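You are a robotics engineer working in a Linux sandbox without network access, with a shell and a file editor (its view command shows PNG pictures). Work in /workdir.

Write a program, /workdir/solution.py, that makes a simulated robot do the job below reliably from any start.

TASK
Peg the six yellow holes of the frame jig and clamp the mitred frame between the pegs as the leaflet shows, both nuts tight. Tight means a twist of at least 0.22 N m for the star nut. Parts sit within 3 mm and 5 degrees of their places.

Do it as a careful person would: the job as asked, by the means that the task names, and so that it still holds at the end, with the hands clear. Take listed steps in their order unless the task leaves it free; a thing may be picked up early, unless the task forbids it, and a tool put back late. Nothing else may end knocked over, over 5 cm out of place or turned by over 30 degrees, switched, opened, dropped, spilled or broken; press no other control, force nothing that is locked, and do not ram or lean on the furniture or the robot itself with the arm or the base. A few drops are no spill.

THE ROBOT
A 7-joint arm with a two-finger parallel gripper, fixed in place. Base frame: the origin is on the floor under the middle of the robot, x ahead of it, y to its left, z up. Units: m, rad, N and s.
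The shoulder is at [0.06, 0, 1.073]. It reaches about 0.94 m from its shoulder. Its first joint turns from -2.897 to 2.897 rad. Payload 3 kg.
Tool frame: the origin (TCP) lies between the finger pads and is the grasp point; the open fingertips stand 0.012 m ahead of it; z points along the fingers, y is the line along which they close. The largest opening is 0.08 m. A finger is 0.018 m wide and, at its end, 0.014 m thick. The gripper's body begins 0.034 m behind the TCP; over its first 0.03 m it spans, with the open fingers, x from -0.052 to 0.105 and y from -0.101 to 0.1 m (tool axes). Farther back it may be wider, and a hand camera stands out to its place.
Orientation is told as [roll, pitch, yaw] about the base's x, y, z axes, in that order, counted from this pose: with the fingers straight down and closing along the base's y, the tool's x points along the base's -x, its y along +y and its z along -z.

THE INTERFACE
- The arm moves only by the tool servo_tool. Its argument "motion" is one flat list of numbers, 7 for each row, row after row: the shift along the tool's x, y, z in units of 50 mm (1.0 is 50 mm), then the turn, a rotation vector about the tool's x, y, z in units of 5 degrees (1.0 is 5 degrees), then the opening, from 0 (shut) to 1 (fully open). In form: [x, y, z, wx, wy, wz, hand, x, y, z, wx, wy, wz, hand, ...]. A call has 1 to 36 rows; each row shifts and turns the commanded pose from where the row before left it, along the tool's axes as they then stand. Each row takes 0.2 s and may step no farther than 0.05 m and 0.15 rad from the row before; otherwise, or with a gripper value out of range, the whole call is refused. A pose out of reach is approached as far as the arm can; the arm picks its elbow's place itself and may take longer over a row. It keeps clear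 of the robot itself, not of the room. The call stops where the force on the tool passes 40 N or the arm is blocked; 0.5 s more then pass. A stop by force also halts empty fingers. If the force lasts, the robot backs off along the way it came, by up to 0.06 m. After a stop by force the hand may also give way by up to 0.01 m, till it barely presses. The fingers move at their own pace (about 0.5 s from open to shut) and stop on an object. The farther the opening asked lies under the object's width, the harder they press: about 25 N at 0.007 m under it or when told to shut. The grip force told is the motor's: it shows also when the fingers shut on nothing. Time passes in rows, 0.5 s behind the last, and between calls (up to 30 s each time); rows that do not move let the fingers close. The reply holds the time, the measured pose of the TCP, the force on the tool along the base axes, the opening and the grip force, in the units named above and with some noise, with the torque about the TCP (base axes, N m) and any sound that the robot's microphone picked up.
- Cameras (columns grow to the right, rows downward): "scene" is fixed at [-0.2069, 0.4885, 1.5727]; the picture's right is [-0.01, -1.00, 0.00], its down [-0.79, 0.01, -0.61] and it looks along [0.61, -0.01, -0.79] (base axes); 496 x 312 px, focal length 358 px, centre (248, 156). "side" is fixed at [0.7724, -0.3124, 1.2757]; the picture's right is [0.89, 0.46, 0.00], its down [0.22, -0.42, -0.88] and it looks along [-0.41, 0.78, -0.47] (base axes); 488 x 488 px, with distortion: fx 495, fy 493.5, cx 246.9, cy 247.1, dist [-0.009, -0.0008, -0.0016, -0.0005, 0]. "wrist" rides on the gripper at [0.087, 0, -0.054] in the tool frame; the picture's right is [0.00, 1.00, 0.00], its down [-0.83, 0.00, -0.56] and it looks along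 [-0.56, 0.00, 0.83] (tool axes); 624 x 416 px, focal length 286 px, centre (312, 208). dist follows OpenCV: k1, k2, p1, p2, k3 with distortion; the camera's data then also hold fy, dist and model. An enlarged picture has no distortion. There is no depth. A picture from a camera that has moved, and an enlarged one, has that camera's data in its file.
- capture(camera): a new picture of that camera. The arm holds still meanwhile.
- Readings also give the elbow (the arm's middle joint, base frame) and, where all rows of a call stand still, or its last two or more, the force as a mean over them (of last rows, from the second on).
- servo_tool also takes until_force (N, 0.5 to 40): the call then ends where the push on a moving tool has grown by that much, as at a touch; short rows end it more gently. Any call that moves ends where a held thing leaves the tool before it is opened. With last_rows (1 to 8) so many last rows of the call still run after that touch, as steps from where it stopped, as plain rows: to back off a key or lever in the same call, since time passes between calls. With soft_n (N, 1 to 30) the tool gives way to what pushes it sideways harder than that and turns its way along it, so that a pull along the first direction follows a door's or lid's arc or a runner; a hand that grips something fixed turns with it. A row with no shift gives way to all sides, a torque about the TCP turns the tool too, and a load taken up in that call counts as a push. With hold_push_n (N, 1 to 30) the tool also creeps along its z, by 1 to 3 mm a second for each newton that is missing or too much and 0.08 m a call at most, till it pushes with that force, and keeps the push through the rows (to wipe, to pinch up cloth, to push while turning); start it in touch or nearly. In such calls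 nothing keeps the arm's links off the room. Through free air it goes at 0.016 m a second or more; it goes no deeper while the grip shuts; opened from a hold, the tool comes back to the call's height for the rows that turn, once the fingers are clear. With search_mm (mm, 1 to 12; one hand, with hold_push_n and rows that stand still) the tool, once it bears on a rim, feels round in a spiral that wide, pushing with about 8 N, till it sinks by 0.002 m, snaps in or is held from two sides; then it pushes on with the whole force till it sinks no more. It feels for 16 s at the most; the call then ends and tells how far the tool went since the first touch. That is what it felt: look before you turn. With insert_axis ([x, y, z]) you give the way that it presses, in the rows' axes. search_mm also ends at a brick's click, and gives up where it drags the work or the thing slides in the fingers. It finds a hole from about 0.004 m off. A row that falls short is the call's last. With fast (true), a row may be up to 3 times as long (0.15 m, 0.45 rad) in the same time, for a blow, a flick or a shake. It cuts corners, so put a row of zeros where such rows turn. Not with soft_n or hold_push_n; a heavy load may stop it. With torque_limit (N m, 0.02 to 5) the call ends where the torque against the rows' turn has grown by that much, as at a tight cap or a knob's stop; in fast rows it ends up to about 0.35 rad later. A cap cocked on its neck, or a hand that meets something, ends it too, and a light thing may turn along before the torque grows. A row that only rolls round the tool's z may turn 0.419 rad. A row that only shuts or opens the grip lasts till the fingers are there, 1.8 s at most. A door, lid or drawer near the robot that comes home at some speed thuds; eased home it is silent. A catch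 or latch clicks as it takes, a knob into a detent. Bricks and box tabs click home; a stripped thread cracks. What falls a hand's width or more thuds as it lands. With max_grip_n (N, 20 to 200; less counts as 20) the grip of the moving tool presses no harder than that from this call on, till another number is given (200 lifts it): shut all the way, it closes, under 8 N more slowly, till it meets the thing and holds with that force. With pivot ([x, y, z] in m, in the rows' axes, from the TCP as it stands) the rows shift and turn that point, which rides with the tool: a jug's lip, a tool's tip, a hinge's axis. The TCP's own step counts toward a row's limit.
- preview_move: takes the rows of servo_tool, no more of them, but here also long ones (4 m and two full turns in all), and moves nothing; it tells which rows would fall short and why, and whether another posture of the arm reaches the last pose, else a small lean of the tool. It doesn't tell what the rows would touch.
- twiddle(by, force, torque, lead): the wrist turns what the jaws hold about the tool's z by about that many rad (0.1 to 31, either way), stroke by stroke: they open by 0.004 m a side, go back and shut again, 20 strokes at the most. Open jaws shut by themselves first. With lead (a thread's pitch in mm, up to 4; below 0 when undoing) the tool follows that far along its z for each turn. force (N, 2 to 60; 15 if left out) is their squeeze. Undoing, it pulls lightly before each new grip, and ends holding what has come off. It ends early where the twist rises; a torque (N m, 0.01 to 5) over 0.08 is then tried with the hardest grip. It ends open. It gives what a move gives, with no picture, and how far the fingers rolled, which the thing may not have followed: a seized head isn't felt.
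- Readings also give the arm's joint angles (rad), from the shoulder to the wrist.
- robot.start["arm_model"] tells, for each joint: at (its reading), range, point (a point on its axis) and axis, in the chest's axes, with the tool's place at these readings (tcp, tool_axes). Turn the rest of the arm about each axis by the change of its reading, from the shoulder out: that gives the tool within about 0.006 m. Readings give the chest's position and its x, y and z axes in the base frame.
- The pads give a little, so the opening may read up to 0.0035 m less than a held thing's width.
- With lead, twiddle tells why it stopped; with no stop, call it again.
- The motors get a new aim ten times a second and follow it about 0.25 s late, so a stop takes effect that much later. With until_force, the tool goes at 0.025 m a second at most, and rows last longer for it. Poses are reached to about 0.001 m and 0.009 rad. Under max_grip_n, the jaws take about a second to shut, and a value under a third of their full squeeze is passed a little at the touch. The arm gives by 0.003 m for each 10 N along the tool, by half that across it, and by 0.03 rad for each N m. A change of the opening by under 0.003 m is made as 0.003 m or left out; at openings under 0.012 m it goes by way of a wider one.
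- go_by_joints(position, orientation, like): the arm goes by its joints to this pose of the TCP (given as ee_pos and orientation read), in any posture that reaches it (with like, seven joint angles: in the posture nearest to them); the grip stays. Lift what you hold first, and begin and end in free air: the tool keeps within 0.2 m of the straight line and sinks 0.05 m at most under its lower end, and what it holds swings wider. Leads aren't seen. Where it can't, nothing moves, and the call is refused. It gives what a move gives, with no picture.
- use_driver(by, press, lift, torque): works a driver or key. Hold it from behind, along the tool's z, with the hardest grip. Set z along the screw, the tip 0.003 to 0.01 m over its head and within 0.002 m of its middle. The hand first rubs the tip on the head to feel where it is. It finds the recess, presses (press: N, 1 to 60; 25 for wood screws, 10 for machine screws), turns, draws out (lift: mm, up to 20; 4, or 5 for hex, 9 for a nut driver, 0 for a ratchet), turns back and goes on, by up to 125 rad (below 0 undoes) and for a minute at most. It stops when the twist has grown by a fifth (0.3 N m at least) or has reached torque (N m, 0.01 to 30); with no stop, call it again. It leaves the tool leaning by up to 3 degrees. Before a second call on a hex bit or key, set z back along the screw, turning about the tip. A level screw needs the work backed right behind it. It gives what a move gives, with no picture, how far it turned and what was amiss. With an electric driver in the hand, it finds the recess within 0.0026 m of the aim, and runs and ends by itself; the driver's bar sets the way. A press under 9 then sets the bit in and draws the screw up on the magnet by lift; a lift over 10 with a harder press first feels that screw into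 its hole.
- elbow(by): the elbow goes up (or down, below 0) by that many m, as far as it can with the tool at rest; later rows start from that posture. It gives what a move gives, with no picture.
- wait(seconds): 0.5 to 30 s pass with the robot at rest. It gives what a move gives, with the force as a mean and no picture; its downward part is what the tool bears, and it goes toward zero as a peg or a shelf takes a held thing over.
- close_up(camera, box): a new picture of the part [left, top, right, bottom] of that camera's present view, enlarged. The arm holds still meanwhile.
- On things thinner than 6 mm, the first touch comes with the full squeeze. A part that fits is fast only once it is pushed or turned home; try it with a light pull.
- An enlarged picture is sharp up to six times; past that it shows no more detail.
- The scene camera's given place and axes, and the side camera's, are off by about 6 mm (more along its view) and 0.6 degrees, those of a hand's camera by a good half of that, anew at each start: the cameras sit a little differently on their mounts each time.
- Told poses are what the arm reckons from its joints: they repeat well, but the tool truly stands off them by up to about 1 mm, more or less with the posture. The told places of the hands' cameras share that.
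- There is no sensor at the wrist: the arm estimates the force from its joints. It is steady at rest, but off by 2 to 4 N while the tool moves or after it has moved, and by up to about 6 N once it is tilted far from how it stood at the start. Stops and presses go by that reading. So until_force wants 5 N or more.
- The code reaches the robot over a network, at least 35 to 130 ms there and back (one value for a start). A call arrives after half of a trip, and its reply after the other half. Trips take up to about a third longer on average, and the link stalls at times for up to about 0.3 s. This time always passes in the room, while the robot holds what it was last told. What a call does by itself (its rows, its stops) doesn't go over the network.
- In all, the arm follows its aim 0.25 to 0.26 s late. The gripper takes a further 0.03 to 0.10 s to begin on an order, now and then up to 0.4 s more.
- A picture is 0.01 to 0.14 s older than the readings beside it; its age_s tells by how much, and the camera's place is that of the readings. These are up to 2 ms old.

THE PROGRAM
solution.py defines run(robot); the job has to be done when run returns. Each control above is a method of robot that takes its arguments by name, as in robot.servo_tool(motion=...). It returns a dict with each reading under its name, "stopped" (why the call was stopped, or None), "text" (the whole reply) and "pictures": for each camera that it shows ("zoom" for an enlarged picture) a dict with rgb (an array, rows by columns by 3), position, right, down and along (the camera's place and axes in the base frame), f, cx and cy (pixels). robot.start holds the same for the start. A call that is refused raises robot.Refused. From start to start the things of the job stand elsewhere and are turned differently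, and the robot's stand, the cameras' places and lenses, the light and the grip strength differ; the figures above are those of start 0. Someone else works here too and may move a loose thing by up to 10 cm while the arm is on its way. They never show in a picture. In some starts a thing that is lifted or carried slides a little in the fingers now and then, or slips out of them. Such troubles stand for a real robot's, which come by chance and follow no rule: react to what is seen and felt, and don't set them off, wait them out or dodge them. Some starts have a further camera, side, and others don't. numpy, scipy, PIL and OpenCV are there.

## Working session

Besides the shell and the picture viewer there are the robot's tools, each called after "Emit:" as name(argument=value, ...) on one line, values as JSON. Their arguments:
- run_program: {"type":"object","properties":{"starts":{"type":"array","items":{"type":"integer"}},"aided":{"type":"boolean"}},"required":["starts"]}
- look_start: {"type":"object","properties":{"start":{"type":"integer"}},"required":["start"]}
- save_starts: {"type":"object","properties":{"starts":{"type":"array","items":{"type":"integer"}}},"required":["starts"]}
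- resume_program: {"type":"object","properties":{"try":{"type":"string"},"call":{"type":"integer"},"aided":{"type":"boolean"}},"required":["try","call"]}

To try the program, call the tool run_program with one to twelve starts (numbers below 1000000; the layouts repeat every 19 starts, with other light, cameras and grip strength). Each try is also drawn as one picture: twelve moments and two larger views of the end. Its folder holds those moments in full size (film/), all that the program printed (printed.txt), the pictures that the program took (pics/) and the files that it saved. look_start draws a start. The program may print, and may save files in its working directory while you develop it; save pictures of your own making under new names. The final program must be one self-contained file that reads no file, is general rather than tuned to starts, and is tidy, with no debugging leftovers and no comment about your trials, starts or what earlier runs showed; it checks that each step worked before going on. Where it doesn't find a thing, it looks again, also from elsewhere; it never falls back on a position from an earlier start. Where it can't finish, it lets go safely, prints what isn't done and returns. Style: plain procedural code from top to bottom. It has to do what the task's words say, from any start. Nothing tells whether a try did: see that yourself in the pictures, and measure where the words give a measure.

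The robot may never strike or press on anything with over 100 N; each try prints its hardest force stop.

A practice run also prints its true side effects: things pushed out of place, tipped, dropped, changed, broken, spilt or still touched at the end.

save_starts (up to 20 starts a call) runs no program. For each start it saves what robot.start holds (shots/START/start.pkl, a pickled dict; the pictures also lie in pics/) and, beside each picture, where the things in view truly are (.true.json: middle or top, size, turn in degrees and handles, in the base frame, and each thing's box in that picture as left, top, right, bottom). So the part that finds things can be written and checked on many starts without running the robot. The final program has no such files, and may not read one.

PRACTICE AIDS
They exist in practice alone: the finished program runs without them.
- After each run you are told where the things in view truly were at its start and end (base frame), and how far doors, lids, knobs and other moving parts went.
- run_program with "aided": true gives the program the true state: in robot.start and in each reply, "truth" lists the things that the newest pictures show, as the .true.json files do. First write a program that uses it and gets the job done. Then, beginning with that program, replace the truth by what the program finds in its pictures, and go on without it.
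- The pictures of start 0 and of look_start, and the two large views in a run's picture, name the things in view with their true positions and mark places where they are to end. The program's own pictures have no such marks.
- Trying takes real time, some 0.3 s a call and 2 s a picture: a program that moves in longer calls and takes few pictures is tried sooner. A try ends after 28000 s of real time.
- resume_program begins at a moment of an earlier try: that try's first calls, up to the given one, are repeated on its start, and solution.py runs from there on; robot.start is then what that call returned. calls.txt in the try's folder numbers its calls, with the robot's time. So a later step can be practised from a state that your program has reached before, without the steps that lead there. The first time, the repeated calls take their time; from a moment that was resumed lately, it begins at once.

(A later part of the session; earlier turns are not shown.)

```bash
cd /workdir && cat src/g_find.py src/h_plan.py
```

```text
# ---------------------------------------------------------------- finding the parts
# A part is a dict: its kind, its frame, and the seat that it has been put in, if any.

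def cells():
    """The middles of the map's cells in the jig's frame, at the height of the plate's top."""
    x, y = np.meshgrid(*[np.arange(low, high, CELL) for low, high in zip(MAP_LOW, MAP_HIGH)])
    return np.dstack([x, y, 0 * x])


def to_map(points):
    return (apply(inverse(world["jig"]), points)[..., :2] - MAP_LOW) / CELL


def fill(image, pixels, value=1):
    cv2.fillConvexPoly(image, cv2.convexHull(np.clip(pixels * 8, -30000, 30000).round().astype(np.int32)), value, shift=3)
    return image


def grown(mask, radius):
    return cv2.dilate(mask, cv2.getStructuringElement(cv2.MORPH_ELLIPSE, (2 * round(radius) + 1,) * 2))


def tints(view):
    """Red against blue, green against both, and brightness, all as logarithms."""
    if "tints" not in view:
        red, green, blue = np.log(cv2.GaussianBlur(view["rgb"].astype(np.float32), (0, 0), 0.9) + 4).transpose(2, 0, 1)
        view["tints"] = np.dstack([red - blue, 2 * green - red - blue, (red + green + blue) / 3])
    return view["tints"]


def learn_wood(views):
    """The bench's colour, from the band round the jig."""
    grid = cells()
    gap = (np.abs(grid[..., :2]) - PLATE_HALF).max(2)
    band = apply(world["jig"], grid[(gap > 0.02) & (gap < 0.1)] - [0, 0, PLATE_HEIGHT])
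    seen = [sample(tints(view), project(view, band))[sample(covered(view, []), project(view, band), 1) == 0] for view in views]
    world["wood"] = np.median(np.concatenate(seen), 0).astype(np.float32)


def colour_map(view, colour):
    """How surely each pixel is grey, or orange, and not the wood of the bench."""
    if colour not in view:
        warmth, green, _ = (tints(view) - world["wood"]).transpose(2, 0, 1)
        view["grey"] = np.clip((-warmth / world["wood"][0] - 0.25) / 0.4, 0, 1)
        view["orange"] = np.clip(((warmth - green) / 2 - 0.17) / 0.14, 0, 1)
    return view[colour]


def rack_solids():
    return [world["rack"]] if "rack" in world else []


def known_solids(without=None):
    parts = [solid for part in world["parts"] if part is not without and part["frame"] is not None
             for solid in solids_of(part["kind"], part["frame"])]
    return jig_solids(world["jig"]) + parts


def top_of(kind, matrix):
    corners = np.concatenate(solids_of(kind, matrix))
    return corners[corners[:, 2] > corners[:, 2].max() - 0.004]


def likeness(views, kind, matrix, solids):
    """How well the top has the part's colour and the surroundings have not, and how many views saw it."""
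    scores, weights = [], []
    for view in views:
        blank = np.zeros(view["rgb"].shape[:2], np.uint8)
        scale = view["f"] / np.linalg.norm(matrix[:3, 3] - view["camera"][:3, 3])
        top, whole = fill(blank.copy(), project(view, top_of(kind, matrix))), blank.copy()
        for solid in solids_of(kind, matrix):
            fill(whole, project(view, solid))
        top = cv2.erode(top, np.ones((3, 3), np.uint8)) > 0
        inside = top & (covered(view, [s for s in solids if s[:, 2].max() > matrix[2, 3] + 0.004], 2) == 0)
        around = (grown(whole, 1 + 0.005 * scale) > grown(whole, 1 + 0.001 * scale)) & (covered(view, solids, 2) == 0)
        if inside.sum() > 15 and around.sum() > 15:
            colour = colour_map(view, SHAPES[kind]["colour"])
            other = np.maximum(colour, colour_map(view, "grey"))
            scores.append(colour[inside].mean() - 2 * other[around].mean())
            weights.append(min(1, inside.sum() / (scale ** 2 * SHAPES[kind]["length"] * 0.014)))
    if not scores:
        return 0.0, 0.0
    return float(np.average(scores, weights=weights * np.exp(2 * np.array(scores)))), sum(weights)


def resting_frames(kind, toppled):
    """The ways in which a part can rest on the bench, as frames over the origin of the jig's plate."""
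    turns = [[0, 0, 0]]
    if toppled:
        turns = {"peg": [[0, 0, 0], [0, math.pi / 2, 0], [math.pi, 0, 0]], "nut": [[math.pi / 2, 0, 0], [math.pi, 0, 0]],
                 "bridge": [[math.pi / 2, 0, 0]]}.get(kind, [[math.pi / 2, 0, 0], [-math.pi / 2, 0, 0]])
    frames = [frame([0, 0, 0], turned(turn)) for turn in turns]
    floor = (RACK_FLOOR if kind == "peg" and not toppled else 0) - PLATE_HEIGHT
    return [frame([0, 0, floor - np.concatenate(solids_of(kind, matrix))[:, 2].min()], matrix[:3, :3]) for matrix in frames]


def candidates(views, kind, rest, solids, count):
    """Frames at which a level map of the part's colour matches the outline of its top."""
    top = top_of(kind, rest)
    points = apply(world["jig"], cells() + [0, 0, top[:, 2].max()])
    fused = np.full(points.shape[:2], 2, np.float32)
    for view in views:
        colour = np.where(covered(view, solids, 1), 2, colour_map(view, SHAPES[kind]["colour"])).astype(np.float32)
        fused = np.minimum(fused, sample(colour, project(view, points), 2))
    fused[fused > 1.01] = 0
    size = round(SHAPES[kind]["length"] / 2 / CELL) + 14
    round_top = kind in ("peg", "nut") and abs(rest[2, 2]) > 0.9
    best, best_yaw = np.full(fused.shape, -1, np.float32), np.zeros(fused.shape)
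    for yaw in [0] if round_top else np.radians(np.arange(0, 360, 4)):
        turn, blank = level_frame(0, 0, 0, yaw), np.zeros((2 * size + 1,) * 2, np.uint8)
        inside = fill(blank.copy(), apply(turn, top)[:, :2] / CELL + size)
        whole = fill(blank, np.concatenate(solids_of(kind, turn @ rest))[:, :2] / CELL + size)
        around = grown(whole, 5) - grown(whole, 1)
        match = cv2.filter2D(fused, -1, inside / inside.sum() - 1.5 * around / around.sum(), borderType=cv2.BORDER_CONSTANT)
        best_yaw[match > best] = yaw
        best = np.maximum(best, match)
    peaks = np.argwhere((best == ndimage.maximum_filter(best, 11)) & (best > 0.4))
    peaks = sorted(map(tuple, peaks), key=lambda cell: -best[cell])[:count]
    return [world["jig"] @ level_frame(*(MAP_LOW + CELL * np.array(cell[::-1])), 0, best_yaw[cell]) @ rest for cell in peaks]


def fit_resting(views, kind, matrix, solids, reaches=(4, 2)):
    """Fit a part that rests on something level: it can only slide and turn."""
    spin = 1e-6 if kind == "peg" and abs(matrix[2, 2]) > 0.9 else 0.3
    return fit_part(views, kind, matrix, frame(matrix[:3, 3]), [0.005, 0.005, 0.0002, 1e-6, 1e-6, spin], reaches,
                    [solid for solid in solids if solid[:, 2].max() > matrix[2, 3]])


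def views_of(views, matrix):
    """The views that show this place."""
    return [view for view in views if sample(covered(view, []), project(view, matrix[None, :3, 3]), 1)[0] == 0]


def overlap(one, other):
    outlines = [cv2.convexHull(np.concatenate(solids_of(part["kind"], part["frame"]))[:, :2].astype(np.float32) * 1000)
                for part in (one, other)]
    return cv2.intersectConvexConvex(*outlines)[0] > 0.2 * min(map(cv2.contourArea, outlines))


def missing(kind):
    return SHAPES[kind]["count"] - sum(part["kind"] == kind for part in world["parts"])


def find_parts(views, toppled=False):
    """Add the missing parts that these views show to the known ones."""
    for kinds in (["peg"], ["bridge"], ["long tube", "short tube"], ["nut"]):
        solids, found = known_solids(), []
        for kind in filter(missing, kinds):
            for rest in resting_frames(kind, toppled):
                for guess in candidates(views, kind, rest, solids, missing(kind) + 4):
                    near = views_of(views, guess)
                    turns = {"nut": (0, 0.35, 0.7), "peg": (0,), "bridge": (0,)}.get(kind, (0, math.pi))
                    fits = [fit_resting(near, kind, frame(guess[:3, 3], turned([0, 0, turn]) @ guess[:3, :3]), solids)
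                            for turn in turns] if near else []
                    for matrix, support, _ in fits:
                        score, seen = likeness(near, kind, matrix, solids)
                        if score > 0.55 and support > 0.3 and seen > 0.6:
                            found.append((score + support, dict(kind=kind, frame=matrix, seat=None)))
        for _, part in sorted(found, key=lambda entry: -entry[0]):
            if missing(part["kind"]) and not any(overlap(part, other) for other in world["parts"]):
                world["parts"].append(part)


# ---------------------------------------------------------------- room for the hand
# Heights on the map count from the top of the jig's plate.

def learn_rack():
    """The pegs' rack, as a bar under the row of pegs."""
    row = np.array([part["frame"][:3, 3] for part in world["parts"] if part["kind"] == "peg"])
    if len(row) >= 2:
        along = np.linalg.svd(row[:, :2] - row[:, :2].mean(0))[2][0]
        bar = level_frame(*row[:, :2].mean(0), world["jig"][2, 3] - PLATE_HEIGHT, math.atan2(along[1], along[0]))
        ends = apply(inverse(bar), row)[:, 0]
        world["rack"] = apply(bar, box_corners((ends.min() - 0.024, ends.max() + 0.024), (-0.02, 0.02), (0, RACK_HEIGHT)))


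def learn_clutter(views):
    """How high other things can stand at most: up to where some view sees the bare bench behind them."""
    grid, solids, states = cells(), known_solids() + rack_solids(), []
    for view in views:
        warmth, _, brightness = (tints(view) - world["wood"]).transpose(2, 0, 1)
        dark_wood = cv2.morphologyEx(((warmth > 0.1) & (brightness < -0.5)).astype(np.uint8), cv2.MORPH_OPEN, np.ones((11, 11)))
        odd = (colour_map(view, "grey") > 0.5) | (dark_wood > 0)
        states.append(np.where(covered(view, solids, 4), 2, odd * (1 - 0.1 * (brightness > 0.3))).astype(np.float32))

    def state_at(height):
        points = apply(world["jig"], grid + [0, 0, height - PLATE_HEIGHT])
        return np.min([sample(state, project(view, points), 2) for view, state in zip(views, states)], 0)

    ground, kernel = state_at(0), np.ones((3, 3), np.uint8)
    wood = cv2.morphologyEx((ground < 0.3).astype(np.uint8), cv2.MORPH_OPEN, kernel, iterations=5)
    world["bench"] = fill(np.zeros_like(wood), np.argwhere(wood)[:, ::-1].astype(float))
    standing = (ground > 0.5) & (ground < 1.01) & ((world["bench"] > 0) | (grid[..., 1] > 0))
    standing = cv2.morphologyEx(standing.astype(np.uint8), cv2.MORPH_OPEN, kernel) > 0
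    blobs, count = ndimage.label(standing)
    clutter = np.zeros(ground.shape, np.float32)
    for height in np.arange(0.01, 0.27, 0.01):
        clutter[standing] = height
        standing &= state_at(height) > 0.5
    world["leaflets"] = np.zeros_like(clutter)
    for blob in (blobs == label for label in range(1, count + 1)):
        if blob.sum() * CELL ** 2 > 0.006 and (ground[blob] < 0.95).mean() > 0.4:
            behind = np.maximum.accumulate(blob, axis=0)
            world["leaflets"] = np.maximum(world["leaflets"], np.minimum(behind.cumsum(0) * CELL * LEAFLET_SLOPE, 0.27))
            clutter[behind] = 0
    world["clutter"] = clutter


def height_maps(without=None):
    """Fine maps of what stands about: known things with a narrow and a wide margin, the clutter's foot and its top."""
    size = tuple(np.round((MAP_HIGH - MAP_LOW) / FINE_CELL).astype(int))
    known, clutter = [cv2.warpAffine(world[name].astype(np.float32), np.eye(2, 3) * CELL / FINE_CELL, size) - PLATE_HEIGHT
                      for name in ("leaflets", "clutter")]
    solids = np.full_like(known, -PLATE_HEIGHT)
    for solid in sorted([*known_solids(without), *rack_solids()], key=lambda solid: solid[:, 2].max()):
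        fill(solids, to_map(solid) * CELL / FINE_CELL, solid[:, 2].max() - world["jig"][2, 3])
    known, clutter = np.maximum(known, solids), grown(clutter, 2)
    return dict(narrow=grown(known, 1), wide=grown(known, 6), foot=np.minimum(clutter, 0.02 - PLATE_HEIGHT), top=clutter)


def map_values(image, points):
    limit = np.array(image.shape[::-1]) - 1
    column, row = np.clip(to_map(points) * CELL / FINE_CELL, 0, limit).round().astype(int).T
    return image[row, column]


def gaps(points, maps):
    """How high the lowest of these points is over each of the maps."""
    return {name: (points[:, 2] - world["jig"][2, 3] - map_values(heights, points)).min() for name, heights in maps.items()}


def free_ground(maps):
    """For each fine cell, how far the bare bench reaches round it."""
    bench = cv2.resize(world["bench"], maps["narrow"].shape[::-1], interpolation=cv2.INTER_NEAREST)
    bare = (bench > 0) & (np.maximum(maps["narrow"], maps["foot"]) < 0.002 - PLATE_HEIGHT)
    return cv2.distanceTransform(bare.astype(np.uint8), cv2.DIST_L2, 5) * FINE_CELL


def hand_body():
    shell = box_surface((-0.021, 0.021), (-0.102, 0.102), (-0.105, -0.034), 0.006)
    shell[:, 0] *= np.interp(shell[:, 2], [-0.075, -0.034], [1.55, 1])
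    wrist = [circle(0.055, z, 24) for z in np.arange(-0.26, -0.1, 0.015)]
    return np.concatenate([shell, *wrist, box_surface((0.07, 0.105), (-0.02, 0.02), (-0.07, -0.036), 0.007),
                           box_surface((-0.052, 0.07), (-0.02, 0.02), (-0.09, -0.06), 0.008)])


HAND_BODY = hand_body()
FINGER = box_surface((-0.009, 0.009), (0, 0.014), (-0.034, 0.012), 0.0045)
FINGER[:, :2] *= np.c_[np.interp(FINGER[:, 2], [-0.022, -0.005], [1.17, 1]), np.interp(FINGER[:, 2], [-0.022, -0.005], [1.85, 1])]


def hand_points(opening):
    finger = FINGER + [0, opening / 2, 0]
    return np.concatenate([HAND_BODY, finger, finger * [1, -1, 1]])


def crowding(points, maps):
    """A cost for points of the hand or of its load being here; infinite where they would hit a known thing."""
    gap = gaps(points, maps)
    if gap["narrow"] < 0.0015:
        return math.inf
    return 0.7 * (gap["wide"] < 0) + 3 * (gap["foot"] < 0) + 0.3 * (gap["top"] < 0) + 8 * max(0, -gap["top"])


def pose_cost(tool, opening, maps):
    pose = tool_pose(tool)
    if not (reachable(pose) and reachable(raised(pose, HOVER))):
        return math.inf
    return crowding(apply(tool, hand_points(opening)), maps) + 0.3 * (spare_reach(pose) < 0.02) + 0.2 * (spare_roll(pose) < 0.4)


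# ---------------------------------------------------------------- choosing grips
# A grip is the tool's frame in the frame of the part.

def seat_frames(kind):
    """The places of this kind of part in the jig's frame."""
    if kind == "peg":
        return [level_frame(x, y, 0.008, 0) for x, y in YELLOW_HOLES]
    if kind == "long tube":
        return [level_frame(0, -0.052, 0.01, 0), level_frame(0, 0.052, 0.01, math.pi)]
    if kind == "short tube":
        return [level_frame(0.077, 0, 0.01, math.pi / 2), level_frame(-0.077, 0, 0.01, -math.pi / 2)]
    return [level_frame(x, y, 0.028 if kind == "bridge" else 0.047, math.pi / 2) for x, y in STUDS]


def spins(kind):
    """The turns about its upright axis that leave a part looking the same."""
    count = {"peg": 24, "nut": 6, "bridge": 2}.get(kind, 1)
    return [level_frame(0, 0, 0, 2 * math.pi * k / count) for k in range(count)]


def free_seats(kind):
    taken = [part["seat"] for part in world["parts"] if part["kind"] == kind]
    return [seat for seat in range(SHAPES[kind]["count"]) if seat not in taken]


def fingertip_drop(pitch):
    return 0.012 * math.cos(pitch) + 0.009 * abs(math.sin(pitch))


def grips(kind):
    """All ways to hold an upright part, each with its cost and whether it is fit for seating the part."""
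    shape = SHAPES[kind]
    reach = max(0, shape["length"] / 2 - 0.026)
    shifts = np.arange(-(reach // 0.004), reach // 0.004 + 1) * 0.004
    turns = spins(kind) if kind in ("peg", "nut") else spins("bridge")
    for shift, turn, pitch in itertools.product(shifts, turns, (0, -0.12, 0.12, -0.25, 0.25, -0.4, 0.4, 0.55, 0.7)):
        height = max(shape["height"] / 2 - GRIP_DEPTH[kind], fingertip_drop(pitch) + 0.003 - shape["height"] / 2)
        grip = frame([shift, 0, height]) @ turn @ tool_frame([0, 0, 0, 0, pitch, 0])
        fit = abs(shift) <= SEATING_SHIFT[kind] and abs(pitch) <= SEATING_PITCH[kind]
        yield grip, (shift / 0.025) ** 2 + (pitch / 0.35) ** 2 + 0.1 * abs(pitch), fit


def widest_opening(kind, tool, maps):
    """The opening with which to come down round a part, and the cost of that."""
    return min((pose_cost(tool, SHAPES[kind]["width"] + play, maps) + cost, SHAPES[kind]["width"] + play)
               for play, cost in ((0.016, 0), (0.010, 0.3), (0.005, 0.9)))[::-1]


def best_seat(kind, grip, maps):
    """The cost, the number and the frame (in the jig's) of the best free seat for a part that is held so."""
    options = []
    for seat in free_seats(kind)[:1 if kind == "peg" else None]:
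        for spin in spins(kind)[::3 if kind == "peg" else 1]:
            place = seat_frames(kind)[seat] @ spin
            tool = world["jig"] @ place @ grip
            swing = abs(tool_pose(tool)[5] - arm["aim"][5])
            options.append((pose_cost(tool, SHAPES[kind]["width"] + RELEASE_PLAY, maps) + 0.03 * swing, seat, place))
    return min(options, key=lambda option: option[0])


def best_grip(part, maps, for_seating):
    """The cost, the grip and the opening of the best way to pick a part up, or None."""
    best = None
    for grip, cost, fit in sorted(grips(part["kind"]), key=lambda option: option[1]):
        if best and cost >= best[0]:
            break
        if fit or not for_seating:
            tool = part["frame"] @ grip
            opening, extra = widest_opening(part["kind"], tool, maps)
            cost += extra + 0.03 * abs(tool_pose(tool)[5] - arm["aim"][5])
            if for_seating and cost < (best[0] if best else math.inf):
                cost += best_seat(part["kind"], grip, maps)[0]
            if cost < (best[0] if best else math.inf):
                best = cost, grip, opening
    return best


def resting_spots(kind, rest, maps, near):
    """Frames on the bare bench for a part, the roomy ones first and of these the nearest."""
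    ground, options = free_ground(maps), []
    for x, y, yaw in itertools.product(np.arange(-0.4, 0.41, 0.025), np.arange(-0.2, 0.21, 0.025), np.arange(8) * math.pi / 4):
        matrix = world["jig"] @ level_frame(x, y, 0, yaw) @ rest
        if map_values(ground, matrix[None, :3, 3])[0] > 0.02:
            room = map_values(ground, apply(matrix, SHAPES[kind]["points"])).min()
            if room > 0.01:
                options.append((np.linalg.norm(matrix[:2, 3] - near[:2]) - 12 * min(room, 0.035), matrix))
    return [matrix for _, matrix in sorted(options, key=lambda option: option[0])]


def drag_way(part, tool, maps, arrived):
    """The shifts, step by step, by which the tool can slide a part to where it has arrived, or None."""
    ground, body = free_ground(maps), apply(part["frame"], SHAPES[part["kind"]]["points"])
    axes = turned([0, 0, heading(part["frame"])])[:, :2] * 0.01
    queue, done = [(0, [(0, 0)], map_values(ground, body).min())], {(0, 0)}
    while queue:
        cost, way, room = heapq.heappop(queue)
        if len(way) > 1 and room > 0.008 and arrived(frame(axes @ way[-1]) @ part["frame"]):
            return [axes @ cell for cell in way]
        for step in itertools.product((-1, 0, 1), repeat=2):
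            cell = way[-1][0] + step[0], way[-1][1] + step[1]
            if cell not in done and math.hypot(*cell) < 35:
                done.add(cell)
                new_room = map_values(ground, body + axes @ cell).min()
                if new_room >= min(room, 0.005):
                    extra = pose_cost(frame(axes @ cell) @ tool, DRAG_OPENING, maps) + 0.02 / (new_room + 0.002)
                    if extra < math.inf:
                        heapq.heappush(queue, (cost + math.hypot(*step) * (1 + extra), way + [cell], new_room))
    return None


def best_drag(part, maps):
    """The tool's frames for sliding a long part by its top to where it can be gripped, or None."""
    kind = part["kind"]
    top = level_frame(*part["frame"][:2, 3], top_of(kind, part["frame"])[:, 2].max(), heading(part["frame"]))
    presses = [top @ tool_frame([0, 0, fingertip_drop(pitch), 0, pitch, yaw])
               for pitch in (0, 0.3, -0.2, 0.5) for yaw in (math.pi / 2, -math.pi / 2)]
    presses = [tool for tool in presses if pose_cost(tool, DRAG_OPENING, maps) < 3]
    plain = sorted(grips(kind), key=lambda option: option[1])
    for choice, limit in (([grip for grip, _, fit in plain if fit][:12], 0.5), ([grip for grip, _, _ in plain[::7]], 1.1)):
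        for tool in presses[:3]:
            way = drag_way(part, tool, maps, lambda matrix: any(
                pose_cost(matrix @ grip, SHAPES[kind]["width"] + 0.016, maps) < limit for grip in choice))
            if way:
                return [frame(shift) @ tool for shift in way]
    return None
```

```bash
cd /workdir && cat src/i_look.py src/j_act.py
```

```text
# ---------------------------------------------------------------- going about the bench

def forget(part):
    world["parts"] = [other for other in world["parts"] if other is not part]


def check_hold():
    part = arm["held"]
    if part and arm["opening"] < SHAPES[part["kind"]]["width"] - 0.008:
        arm["held"] = None
        forget(part)
        raise Trouble(f"the {part['kind']} slipped out of the fingers")


def go(*goals, **options):
    """A move that must not meet anything."""
    arrived = move(*goals, **options)
    if not arrived and not arm["reply"]["stopped"] and np.linalg.norm((arm["pose"] - goals[-1])[:3]) < 0.02:
        arrived = move(goals[-1], rest=1)
    if not arrived:
        move(rest=2)
    check_hold()
    if not arrived:
        raise Trouble("the arm did not get through")


def way_cost(way, points, maps):
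    cost = 0
    for start, goal in zip(way, way[1:]):
        count = math.ceil(max(np.linalg.norm((goal - start)[:3]) / 0.015, np.linalg.norm((goal - start)[3:]) / 0.12))
        for pose in np.linspace(start, goal, count + 1)[:-1]:
            gap = gaps(apply(tool_frame(pose), points), maps)
            cost += 60 * max(0, 0.014 - gap["wide"]) + 6 * max(0, 0.005 - gap["top"]) + (spare_reach(pose) < 0.004)
    return cost


def travel(goal, hand=None):
    """Go to a pose over what stands on the bench: as low as is safe, and drawn back from the leaflet if need be."""
    start, maps, part = arm["aim"], height_maps(), arm["held"]
    points = hand_points(max(arm["opening"], hand or 0))
    if part:
        points = np.r_[points, apply(inverse(part["grip"]), SHAPES[part["kind"]]["points"] - [0, 0, 0.006])]
    best = math.inf, None
    for height, pull in itertools.product((0, 0.06, 0.075, 0.09, 0.105, 0.13, 0.17, 0.23), (0, 0.06, 0.14)):
        ends = [at_height(pose, max(pose[2], world["jig"][2, 3] + height)) for pose in (start, goal)]
        back = np.r_[-pull * world["jig"][:3, 1], 0, 0, 0]
        way = [ends[0], ends[0] + back, ends[1] + back, ends[1]] if pull else ends
        cost = 2 * (height + pull)
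        if cost < best[0]:
            best = min(best, (cost + way_cost(way, points, maps), way), key=lambda option: option[0])
    way = [*best[1], goal]
    corners = [pose for before, pose in zip([start, *way], way) if np.abs(pose - before).max() > 1e-4] or [goal]
    go(*np.repeat(corners, 2, axis=0), hand=hand)


# ---------------------------------------------------------------- looking about

def first_sight():
    """A rough frame of the jig: from the first pictures, or else from views round the robot."""
    views = [view_of(picture, camera == "wrist") for camera, picture in arm["robot"].start["pictures"].items()]
    start = arm["aim"].copy()
    for swing in (0, 0.45, 0.9, 0.2, -0.45, -0.9, None):
        jig, rings = max(map(jig_from_rings, views), key=lambda sight: sight[1])
        if rings >= 4:
            return jig
        if swing is not None:
            bearing = azimuth(start) + swing
            place = arm["shoulder"][:2] + 0.45 * np.array([math.cos(bearing), math.sin(bearing)])
            go(np.r_[place, start[2], 0, 0, bearing], rest=1)
            views = [capture(), capture("scene")]
    raise Trouble("the jig is nowhere to be seen")


def survey_views(jig, aside, carry):
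    """Pictures of the jig and of the bench round it; aside turns each view by that angle."""
    views = []
    for x, y, distance, turn, pitch in SURVEY:
        pose = viewpoint(apply(jig, [x, y, -0.03]), distance, heading(jig) + math.pi / 2 + turn + aside,
                         np.arange(pitch, -0.4, -0.1))
        if pose is not None:
            carry(pose, hand=FULL_OPENING)
            views.append(capture())
    return views


def survey():
    """Find the jig, the true seat of the hand camera, the parts, and what else stands about."""
    def straight(pose, hand):
        go(pose, hand=hand, rest=1)

    jig = first_sight()
    views = survey_views(jig, 0, straight)
    jig, arm["mount"] = calibrate(views, jig)
    for view in views:
        view["camera"] = view["told"] @ arm["mount"]
    world.update(jig=jig, parts=[])
    learn_wood(views)
    find_parts(views)
    if any(map(missing, SHAPES)):
        views = survey_views(jig, 0.3, straight)
        review(views)
    learn_rack()
    learn_clutter(views)


def confirm(part, views):
    """Bring the frame of a resting part up to date. Tells whether the views show it there."""
    solids = known_solids(part)
    matrix, support, _ = fit_resting(views, part["kind"], part["frame"], solids, (8, 4, 2))
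    score, _ = likeness(views, part["kind"], matrix, solids)
    if score > 0.55 and support > 0.4:
        part["frame"] = matrix
        return True
    return False


def review(views):
    """Forget the loose parts that are not where they were, and find the missing ones."""
    for part in world["parts"]:
        near = views_of(views, part["frame"]) if part["seat"] is None else []
        if near and likeness(near, part["kind"], part["frame"], known_solids(part))[1] > 0.6 and not confirm(part, near):
            forget(part)
    find_parts(views)


def views_round(point, distance, count):
    """Pictures of a place from up to this many sides."""
    maps, options, views = height_maps(), [], []
    for turn in (0, 0.9, -0.9, 1.6, -1.6):
        pose = viewpoint(point, distance, azimuth(point) + turn, np.arange(0.35, -0.4, -0.1))
        if pose is not None:
            options.append((crowding(apply(tool_frame(raised(pose, -0.02)), hand_points(FULL_OPENING)), maps) + 0.1 * abs(turn), pose))
    for cost, pose in sorted(options, key=lambda option: option[0])[:count]:
        if cost < 2:
            travel(pose, FULL_OPENING)
            views.append(capture())
    return views


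def look_again(point):
    """Look over the bench near a point, and over all of it if a part is then missing."""
    review(views_round(np.r_[point[:2], world["jig"][2, 3] - 0.03], 0.3, 3))
    for aside in (0, -0.3):
        if any(map(missing, SHAPES)):
            review(survey_views(world["jig"], aside, travel))


def look_at_hold(part):
    """See how the part sits in the fingers. Gives the jig's frame as the same picture shows it."""
    view, kind = capture(), part["kind"]

    def fit(start, spread):
        about = view["tool"] @ nudge(start)
        return fit_part([view], kind, about @ inverse(part["grip"]), about, spread, (7, 4, 2),
                        lengthwise=0.005 if "tube" in kind else 1)[:2]

    expected = view["tool"] @ inverse(part["grip"])
    matrix, support = fit(np.zeros(6), [0.0015, 0.0004, 0.0007, 0.003, 0.01, 0.003])
    if support < 0.8:
        support += 0.08
        for x, z, pitch in itertools.product((0, -0.006, 0.006, -0.012, 0.012), (0, 0.006), (0, -0.12, 0.12, -0.25, 0.25)):
            slid, borne_out = fit([x, 0, z, 0, pitch, 0], [0.003, 0.0004, 0.003, 0.003, 0.05, 0.003])
            if borne_out - 4 * displacement(kind, slid, expected) > support:
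                matrix, support = slid, borne_out - 4 * displacement(kind, slid, expected)
    part["grip"] = inverse(matrix) @ view["tool"]
    return jig_in(view, solids_of(kind, matrix))


def jig_in(view, solids):
    """The jig's frame as one picture shows it; it differs a little with the arm's posture."""
    spread = [0.001] * 3 + [0.002] * 3
    jig, support, samples = fit_shape([view], world["jig"], jig_edges, spread, (5, 3, 2), known_solids()[2:] + solids)
    return jig if support * samples > 25 else world["jig"]


def displacement(kind, one, other):
    """How far the farthest point of a part lies from itself in two frames."""
    points = SHAPES[kind]["points"]
    return np.linalg.norm(apply(one, points) - apply(other, points), axis=1).max()


# ---------------------------------------------------------------- handling a part

def feel_down(*goals):
    """Move slowly through the poses, and stop at a touch. Tells whether the last one was reached."""
    arrived = move(*goals, step=0.005, until_force=TOUCH, pressing=True)
    check_hold()
    return arrived


def rise():
    go(raised(arm["aim"], HOVER), step=0.025)


def approach(part, offset, opening):
    """Come over a loose part and look at it closely. Gives the pose of the tool at this offset from it."""
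    travel(raised(tool_pose(part["frame"] @ offset), HOVER), opening)
    if not confirm(part, [capture()]):
        raise Trouble(f"the {part['kind']} is not where it was")
    pose = tool_pose(part["frame"] @ offset, arm["aim"][5])
    go(raised(pose, HOVER - 0.01))
    return pose


def pick(part, grip, opening):
    kind = part["kind"]
    pose = approach(part, grip, opening)
    if not feel_down(pose):
        rise()
        raise Trouble(f"the fingers came down on something at the {kind}")
    set_fingers(0)
    if abs(arm["opening"] - SHAPES[kind]["width"]) > 0.004:
        set_fingers(opening)
        rise()
        raise Trouble(f"the fingers did not close on the {kind}")
    off = inverse(part["frame"] @ grip) @ tool_frame(arm["pose"])
    part.update(grip=grip @ nudge([off[0, 3], 0, off[2, 3], 0, off[0, 2], 0]), home=part["frame"], frame=None, seat=None)
    arm["held"] = part
    rise()


def let_go(part, matrix):
    set_fingers(SHAPES[part["kind"]]["width"] + RELEASE_PLAY)
    part["frame"], arm["held"] = matrix, None
    rise()


def carrying_pose(part, matrix, step=(0, 0, 0, 0, 0, 0)):
    """The pose that brings the held part to a frame, or to this step from it."""
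    return tool_pose(matrix @ nudge(step) @ part["grip"], arm["aim"][5])


def put_down(part, matrix):
    travel(raised(tool_pose(matrix @ part["grip"]), HOVER))
    look_at_hold(part)
    pose = carrying_pose(part, matrix)
    go(raised(pose, HOVER - 0.01))
    if not feel_down(raised(pose, -0.001)) and arm["pose"][2] > pose[2] + 0.004:
        rise()
        raise Trouble(f"something is in the way where the {part['kind']} was to be put down")
    let_go(part, matrix)


def spot_for(part, grip, maps, near):
    """A place on the bench where a part that is held so can be put down and then be gripped well, or None."""
    kind, best = part["kind"], (6, None)
    spots = [matrix for matrix in resting_spots(kind, resting_frames(kind, False)[0], maps, near)
             if pose_cost(matrix @ grip, SHAPES[kind]["width"] + RELEASE_PLAY, maps) < 1]
    for matrix in spots[:40]:
        plan = best_grip(dict(kind=kind, frame=matrix), maps, True)
        if plan and plan[0] < best[0]:
            best = plan[0], matrix
        if best[0] < 1.3:
            break
    return best[1]


def drag(part, tools):
    """Slide a part along the bench under the fingertips."""
    pose = approach(part, inverse(part["frame"]) @ tools[0], DRAG_OPENING)
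    if feel_down(raised(pose, -0.006)):
        rise()
        raise Trouble(f"the fingers did not meet the {part['kind']}")
    start = raised(arm["pose"], -0.002)
    move(start, *[start + np.r_[(tool - tools[0])[:3, 3], 0, 0, 0] for tool in tools[1:]], step=0.01, pressing=True)
    part["frame"] = frame(np.r_[(arm["pose"] - start)[:2], 0]) @ part["frame"]
    rise()
    look_again(part["frame"][:3, 3])


def bring_out(part):
    """Move a part that cannot be gripped well for seating to where it can. Tells whether there was a way."""
    maps = height_maps(part)
    plan = best_grip(part, maps, False)
    if plan is None or plan[0] > 3:
        tools = best_drag(part, maps) if part["kind"] not in ("peg", "nut") else None
        if tools:
            drag(part, tools)
            return True
    spot = plan and spot_for(part, plan[1], maps, part["frame"][:3, 3])
    if spot is None:
        return False
    pick(part, *plan[1:])
    put_down(part, spot)
    return True


# ---------------------------------------------------------------- seating a part

def lower_long_tube(part, target):
    """Come down a little inside the two pegs, then push the tube against them."""
    go(carrying_pose(part, target, [0, 0.001, 0.04, 0, 0, 0]))
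    if feel_down(carrying_pose(part, target, [0, 0.001, 0.0005, 0, 0, 0])):
        move(carrying_pose(part, target, [0, -0.0012, 0, 0, 0, 0]), pressing=True)


def lower_short_tube(part, target):
    """Dip one end in beside its mitre, push it against that mitre, and let the other end follow."""
    side = math.copysign(1, part["grip"][0, 3])
    if not reachable(carrying_pose(part, target, [0, 0, 0.02, 0, 0.09 * side, 0])):
        side = -side
    poses = [carrying_pose(part, target, [along * side, -0.0008, height, 0, tilt * side, 0]) for along, height, tilt in
             ((-0.0012, 0.043, 0.09), (-0.0012, 0.02, 0.09), (0.0024, 0.02, 0.09), (0.002, 0.012, 0.05), (0.0003, -0.0005, 0))]
    go(poses[0])
    if feel_down(poses[1]):
        move(poses[2], rest=1, pressing=True)
        feel_down(*poses[3:])


def lower_onto(part, target):
    """Bring a peg down into its hole, or a bridge or a nut over its stud, feeling for it if need be."""
    pose = carrying_pose(part, target)
    depth = pose[2] + THREAD_RUN * (part["kind"] == "nut")
    go(raised(pose, HOVER - 0.015))
    feel_down(at_height(pose, depth - 0.001))
    if arm["pose"][2] > depth + 0.003:
        down = tool_frame(arm["pose"])[:3, :3].T @ [0, 0, -1]
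        note(arm["robot"].servo_tool(motion=[0] * 21, hold_push_n=TOUCH, search_mm=4, insert_axis=down.tolist()))
        arm["aim"] = arm["pose"].copy()
        check_hold()
        feel_down(np.r_[arm["pose"][:2], depth - 0.001, pose[3:]])
    return arm["pose"][2] < depth + 0.003


def tighten(part, target):
    """Run a nut down its stud till it is tight."""
    bottom = carrying_pose(part, target)[2]
    part["frame"], arm["held"] = target, None
    for _ in range(6):
        reply = note(arm["robot"].twiddle(by=31, lead=THREAD_PITCH_MM, torque=NUT_TWIST))
        if reply["stopped"]:
            break
    arm.update(aim=arm["pose"].copy(), hand=arm["opening"])
    part["tight"] = "torque" in (reply["stopped"] or "") and arm["pose"][2] < bottom + 0.003
    rise()
    if not part["tight"]:
        raise Trouble("a nut did not come tight")


def seat(part):
    """Carry the held part to its seat, put it in, and look that it is there."""
    kind = part["kind"]
    maps = height_maps()
    cost, number, place = best_seat(kind, part["grip"], maps)
    for _ in range(4):
        if pose_cost(world["jig"] @ place @ part["grip"], SHAPES[kind]["width"] + RELEASE_PLAY, maps) == math.inf:
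            raise Trouble(f"the {kind} sits badly in the fingers")
        travel(raised(tool_pose(world["jig"] @ place @ part["grip"]), HOVER))
        before = part["grip"]
        target = look_at_hold(part) @ place
        if displacement(kind, inverse(before), inverse(part["grip"])) > 0.004:
            continue
        if kind.endswith("tube"):
            (lower_long_tube if kind == "long tube" else lower_short_tube)(part, target)
            target = look_at_hold(part) @ place
            seated = displacement(kind, tool_frame(arm["pose"]) @ inverse(part["grip"]), target) < 0.003
        else:
            seated = lower_onto(part, target)
        if seated:
            break
        rise()
    else:
        raise Trouble(f"the {kind} would not go into its place")
    part["seat"] = number
    if kind == "nut":
        tighten(part, target)
    else:
        let_go(part, target)
    check_seat(part)


def sits_right(part, views):
    """Tells whether the views show the part in its seat."""
    kind, solids = part["kind"], known_solids(part)[2:]
    matrix, support, _ = fit_resting(views, kind, part["frame"], solids, (6, 3, 2))
    off = inverse(jig_in(views[0], []) @ seat_frames(kind)[part["seat"]]) @ matrix
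    straight = kind in ("peg", "nut") or abs(wrap(heading(off), math.pi)) < 0.06
    return support > 0.45 and np.linalg.norm(off[:2, 3]) < 0.0027 and straight


def check_seat(part):
    if not (sits_right(part, [capture()]) or any(sits_right(part, [view]) for view in views_round(part["frame"][:3, 3], 0.2, 3))):
        forget(part)
        raise Trouble(f"the {part['kind']} is not in its place")


# ---------------------------------------------------------------- the job

def fit_next(kind):
    """Seat the handiest loose part of this kind, or bring an awkward one out."""
    loose = [part for part in world["parts"] if part["kind"] == kind and part["seat"] is None]
    if not loose:
        raise Trouble(f"a {kind} is missing")
    plans = [(best_grip(part, height_maps(part), True), part) for part in loose]
    plan, part = min(plans, key=lambda entry: entry[0][0] if entry[0] else math.inf)
    if (plan is None or plan[0] > 4) and any(map(bring_out, loose)):
        return
    if plan is None:
        raise Trouble(f"there is no way to grip a {kind}")
    pick(part, *plan[1:])
    seat(part)


def empty_hand():
    part = arm["held"]
    if part:
        spot = None if part["kind"] == "peg" else spot_for(part, part["grip"], height_maps(), arm["pose"])
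        put_down(part, part["home"] if spot is None else spot)


def assemble():
    troubles, troubled = 0, False
    for kind in SHAPES:
        while free_seats(kind):
            try:
                if troubled:
                    empty_hand()
                    look_again(arm["pose"])
                    troubled = False
                fit_next(kind)
            except Trouble as trouble:
                troubles, troubled = troubles + 1, True
                if troubles > PATIENCE:
                    raise
                print(f"Trying again: {trouble}.")


def run(robot):
    meet_robot(robot)
    try:
        survey()
        assemble()
        print("The frame is clamped in the jig and both nuts are tight.")
    except Trouble as trouble:
        print(f"Not done: {trouble}.")
    move(raised(arm["aim"], 0.1), hand=FULL_OPENING)
```

```bash
cd /workdir && cat dev/lib.py dev/hook.py dev/ed.py dev/t7.py lg.sh; nproc; free -g
```

```text
import sys,pickle,time,glob,json;sys.path.insert(0,'/workdir')
for f in sorted(glob.glob('/workdir/src/[a-y]_*.py')): exec(compile(open(f).read(),f,'exec'))
from tr import truth
np.set_printoptions(suppress=True,linewidth=200)
def load_survey(i):
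    p=sorted(glob.glob(f'/workdir/runs/*_start{i}/survey.pkl'))[-1]
    d=pickle.load(open(p,'rb'));arm.clear();world.clear();arm.update(d['arm']);return d
def true_jig(i):
    T=truth(i%19);P=np.array([t['centre'] for t in T if 'peg' in t['name']]);yaw=[t['yaw'] for t in T if 'peg' in t['name']][0]
    K=level_frame(*P.mean(0)[:2],0,np.radians(yaw));return K@frame([0.195,0.02,0.78])
def save(name,img): cv2.imwrite(name,np.ascontiguousarray(img[...,::-1]))
def tile(ims,cols):
    h=max(i.shape[0] for i in ims);w=max(i.shape[1] for i in ims);rows=-(-len(ims)//cols)
    out=np.zeros((rows*h,cols*w,3),np.uint8)
    for k,i in enumerate(ims): out[k//cols*h:k//cols*h+i.shape[0],k%cols*w:k%cols*w+i.shape[1]]=i
    return out
KIND={'locating peg':'peg','long mitred tube':'long tube','short mitred tube':'short tube','clamp bridge':'bridge','star nut':'nut'}
def true_parts(T):
    return [(KIND[t['name']],level_frame(*t['centre'],np.radians(t['yaw']+(90 if t['name'] in('clamp bridge','star nut') else 0)))) for t in T if t['name'] in KIND]
def overlay(view,items,zoom=3,crop=None,gamma=0.7):
    im=cv2.resize((255*(view['rgb']/255)**gamma).astype(np.uint8),None,fx=zoom,fy=zoom,interpolation=cv2.INTER_CUBIC)
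    for kind,m in items:
        e=jig_edges() if kind=='jig' else edges_of(kind)(view,m)
        for u,v in (project(view,apply(m,e[:,:3]))+0.5)*zoom-0.5:
            if abs(u)<1e4 and abs(v)<1e4: cv2.circle(im,(int(round(u)),int(round(v))),1 if zoom>3 else 0,(0,255,0),-1)
    if crop:
        x,y,h=crop;x=int(np.clip(x,h,624-h));y=int(np.clip(y,h,416-h));im=im[(y-h)*zoom:(y+h)*zoom,(x-h)*zoom:(x+h)*zoom]
    return im
def setup(i):
    d=load_survey(i);J,M=calibrate(d['views'],d['jig']);arm['mount']=M
    for v in d['views']: v['camera']=v['told']@M
    world.update(jig=J,parts=[]);learn_wood(d['views']);return d['views']
PERIOD={'peg':1e-6,'nut':math.pi/3,'bridge':math.pi}
def compare(kind,m,TP):
    t=min((x for k,x in TP if k==kind),key=lambda x:np.linalg.norm(x[:3,3]-m[:3,3]))
    return np.r_[(m[:3,3]-t[:3,3])*1000,np.degrees(wrap(heading(m)-heading(t),PERIOD.get(kind,2*math.pi)))]
def describe(g):
    if g is None: return 'NONE'
    c,G,o=g;p=Rotation.from_matrix(G[:3,:3]@FINGERS_DOWN).as_euler('xyz');return f'c{c:.1f} s{G[0,3]*1000:.0f} p{p[1]:.2f} o{o*1000:.0f}'
def map_image():
    m=height_maps();im=np.dstack([(m['narrow'][::2,::2]+0.04)*2500,(m['top'][::2,::2]+0.04)*2500,world['bench']*90.]);return np.clip(im,0,255).astype(np.uint8)[::-1]
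def records(run,name='views'):
    out=[]
    with open(glob.glob(f'/workdir/runs/{run}*/{name}.pkl')[0],'rb') as f:
        while True:
            try: out.append(pickle.load(f))
            except EOFError: return out
def enter(r):
    arm.clear();world.clear();arm.update(r['arm']);world.update(r['world'])
    if 'view' in r:
        v=dict(r['view']);v['rgb']=cv2.imdecode(v['rgb'],1);return v
def v6(m): return np.r_[m[:3,3]*1000,np.degrees(Rotation.from_matrix(m[:3,:3]).as_rotvec())].round(1)
def truth_rel(r,J,word=''):
    return [(t['name'][:5],*(apply(inverse(J),t['centre'])*1000).round(1).tolist(),round(t['yaw']-math.degrees(heading(J))),t['tilt']) for t in r['truth'] or [] if word in t['name'] and t['name'] in KIND]
def held_frame(v): return v['tool']@inverse(arm['held']['grip'])
def run_survey(run):
    RR=records(run);views=[enter(r) for r in RR[:8]];enter(records(run,'states')[0]);world.pop('rack',None)
    for v in views: v['camera']=v['told']@arm['mount']
    world['parts']=[];return views
def rel(m): return v6(inverse(world['jig'])@m)


# ================= development hook (not part of the final program)
import pickle, time, sys, copy, traceback, os
DEV = dict(n=0, pic=0, t0=time.time())
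DEV.update(%OPTIONS%)
np.set_printoptions(suppress=True, linewidth=250)
def _log(*a):
    with open('log.txt', 'a') as f: print(f"[{DEV['n']} t{arm.get('reply', {}).get('t', 0):.0f}]", *a, file=f)
def _dump(name, obj):
    with open(name, 'ab') as f: pickle.dump(obj, f)
def _v6(m): return '(' + ' '.join(f'{x + 0:g}' for x in np.r_[m[:3, 3] * 1000, np.degrees(Rotation.from_matrix(m[:3, :3]).as_rotvec())].round(1)) + ')'
class _Robot:
    def __init__(s, robot): s.robot, s.start, s.Refused = robot, robot.start, robot.Refused
    def __getattr__(s, name):
        def call(**kw):
            r = getattr(s.robot, name)(**kw); DEV['n'] += 1
            if r.get('truth') is not None and name == 'capture': DEV['truth'] = r['truth']
            if name != 'capture':
                extra = {k: v for k, v in r.items() if k not in ('t', 'ee_pos', 'orientation', 'contact_force', 'ft_torque', 'opening', 'grip_force', 'joint angles', 'elbow', 'chest position', 'chest axes', 'text', 'pictures', 'truth', 'mean force') and not k.startswith(('joints allow', 'stopped in')) and v is not None}
                odd = [l for l in r['text'].split('\n') if l.split(':')[0] not in r and not l.startswith('stopped')]
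                _log('   ', name[:5], len(kw.get('motion', [])) // 7, {k: v for k, v in kw.items() if k not in ('motion', 'insert_axis')} or '', r['ee_pos'], r['orientation'], 'F', r['contact_force'], 'T', r['ft_torque'], 'o', r['opening'], extra or '', odd or '')
            return r
        return call
def _state():
    return dict(arm={k: v for k, v in arm.items() if k not in ('robot', 'reply')}, world=dict(world))
_capture = capture
def capture(camera='wrist'):
    v = _capture(camera); DEV['pic'] += 1
    s = _state(); s['world'] = {k: x for k, x in s['world'].items() if k not in ('bench', 'clutter', 'leaflets')}
    _dump('views.pkl', dict(n=DEV['n'], tag=[f.name for f in traceback.extract_stack()[-6:-1]], view=dict(v, rgb=cv2.imencode('.png', v['rgb'])[1]), truth=DEV.get('truth'), **s))
    return v
def _wrap(name, before=None, after=None):
    f = globals()[name]
    def g(*a, **k):
        c = before(*a, **k) if before else None
        t = time.process_time(); r = f(*a, **k)
        if after: after(r, c, time.process_time() - t, *a, **k)
        return r
    globals()[name] = g
def _rel(m): return _v6(inverse(world['jig']) @ m)
def _g(G): return _v6(G @ frame([0, 0, 0], FINGERS_DOWN))
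def _snap(kind):
    _dump('states.pkl', dict(n=DEV['n'], **_state())); _log('NEXT', kind, f"real {time.time() - DEV['t0']:.0f}")
    if kind == DEV.get('stop'): raise SystemExit
_wrap('fit_next', _snap)
_wrap('pick', lambda p, g, o: _log('PICK', p['kind'], _rel(p['frame']), 'grip', _g(g), o))
_wrap('put_down', lambda p, m: _log('PUT', p['kind'], _rel(m)))
_wrap('drag', lambda p, t: _log('DRAG', p['kind'], _rel(p['frame']), _rel(t[0]), _rel(t[-1])))
_wrap('look_again', lambda p: _log('LOOK AGAIN'))
_wrap('review', None, lambda r, c, t, *a: _log('REVIEW missing', [k for k in SHAPES if missing(k)], f'{t:.1f}s'))
_wrap('survey', None, lambda r, c, t: _log('SURVEY', _v6(world['jig']), 'mount', _v6(arm['mount']), 'missing', [k for k in SHAPES if missing(k)], f'{t:.1f}s'))
_wrap('fit_part', None, lambda r, c, t, *a, **k: DEV.setdefault('fits', []).append(round(r[1], 2)))
_wrap('likeness', None, lambda r, c, t, *a: DEV.update(like=np.round(r, 2)))
_wrap('confirm', lambda p, v: p['frame'], lambda r, c, t, p, v: len(v) == 1 and _log('CONFIRM', p['kind'], r, _v6(inverse(c) @ p['frame']), DEV['fits'][-1], DEV['like']))
_NAME = {'peg': 'locating peg', 'long tube': 'long mitred tube', 'short tube': 'short mitred tube', 'bridge': 'clamp bridge', 'nut': 'star nut'}
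def _true(kind, m, axes=np.eye(4)):
    ts = [t for t in DEV.get('truth') or [] if t['name'] == _NAME[kind]]
    if not ts: return ''
    t = min(ts, key=lambda t: np.linalg.norm(t['centre'] - m[:3, 3]))
    return f"true {(axes[:3, :3].T @ (t['centre'] - m[:3, 3]) * 1000).round(1)} tilt {t['tilt']}"
def _hold0(p): DEV['fits'] = []; return p['grip']
_wrap('look_at_hold', _hold0, lambda r, c, t, p: _log('HOLD', p['kind'], _v6(c @ inverse(p['grip'])), 'fits', len(DEV['fits']), DEV['fits'][0], max(DEV['fits']), 'jig', _rel(r), 'part', _v6(inverse(r) @ tool_frame(arm['pose']) @ inverse(p['grip'])), _true(p['kind'], tool_frame(arm['pose']) @ inverse(p['grip']), tool_frame(arm['pose']) @ inverse(p['grip']))))
_wrap('fit_resting', None, lambda r, c, t, *a, **k: DEV.update(rest=r))
_wrap('sits_right', None, lambda r, c, t, p, v: _log('CHECK', p['kind'], p['seat'], r, _v6(inverse(p['frame']) @ DEV['rest'][0]), round(DEV['rest'][1], 2), _true(p['kind'], p['frame'])))
_init = Trouble.__init__
def _trouble(s, *a): _init(s, *a); _log('TROUBLE', *a)
Trouble.__init__ = _trouble
_run = run
def run(robot):
    robot = _Robot(robot)
    if DEV.get('resume'):
        folder, n = DEV['resume']
        with open(f'/workdir/runs/{folder}/states.pkl', 'rb') as f:
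            while (s := pickle.load(f))['n'] != n: pass
        def resumed(robot):
            arm.update(s['arm'], robot=robot); world.update(s['world']); note(robot.start); DEV['n'] = n
        globals().update(meet_robot=resumed, survey=lambda: None)
    try: _run(robot)
    except SystemExit: pass
    except Exception: _log(traceback.format_exc()); print(traceback.format_exc()[-600:])
    _dump('states.pkl', dict(n=DEV['n'], **_state())); _log('END', f"real {time.time() - DEV['t0']:.0f}")
def sub(p,a,b):
    p='/workdir/src/'+p;s=open(p).read();assert s.count(a)>=1,(p,a);open(p,'w').write(s.replace(a,b))
def func(p,name,new):
    """replace top-level function name in file p by new text ('' deletes)"""
    import re
    p='/workdir/src/'+p;s=open(p).read()
    m=re.search(r'^def '+name+r'\(.*?(?=\n\n\n|\n*\Z)',s,re.S|re.M);assert m,name
    s=s[:m.start()]+new.strip('\n')+s[m.end():] if new else s[:m.start()].rstrip('\n')+s[m.end():]
    open(p,'w').write(s)
exec(open('dev/lib.py').read())
for i in map(int,sys.argv[1:]):
    views=setup(i);t=time.time();find_parts(views);TP=true_parts(truth(i%19))
    E=[compare(p['kind'],p['frame'],TP) for p in world['parts']]
    print(i,len(E),'t',round(time.time()-t,1),'worst',np.abs(E).max(0).round(1))
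#!/bin/bash
# lg.sh run from to
awk -v a=$2 -v b=$3 '{n=substr($1,2)+0; if(n>=a&&n<=b)print}' runs/$1*/log.txt | sed -e "s/{'until_force': 8}/U8/; s/the force on the tool changed by as much as was asked[^']*/touch/; s/  */ /g; s/, /,/g" | cut -c1-${4:-210}
2
               total        used        free      shared  buff/cache   available
Mem:               3           0           3           0           0           3
Swap:              0           0           0
```

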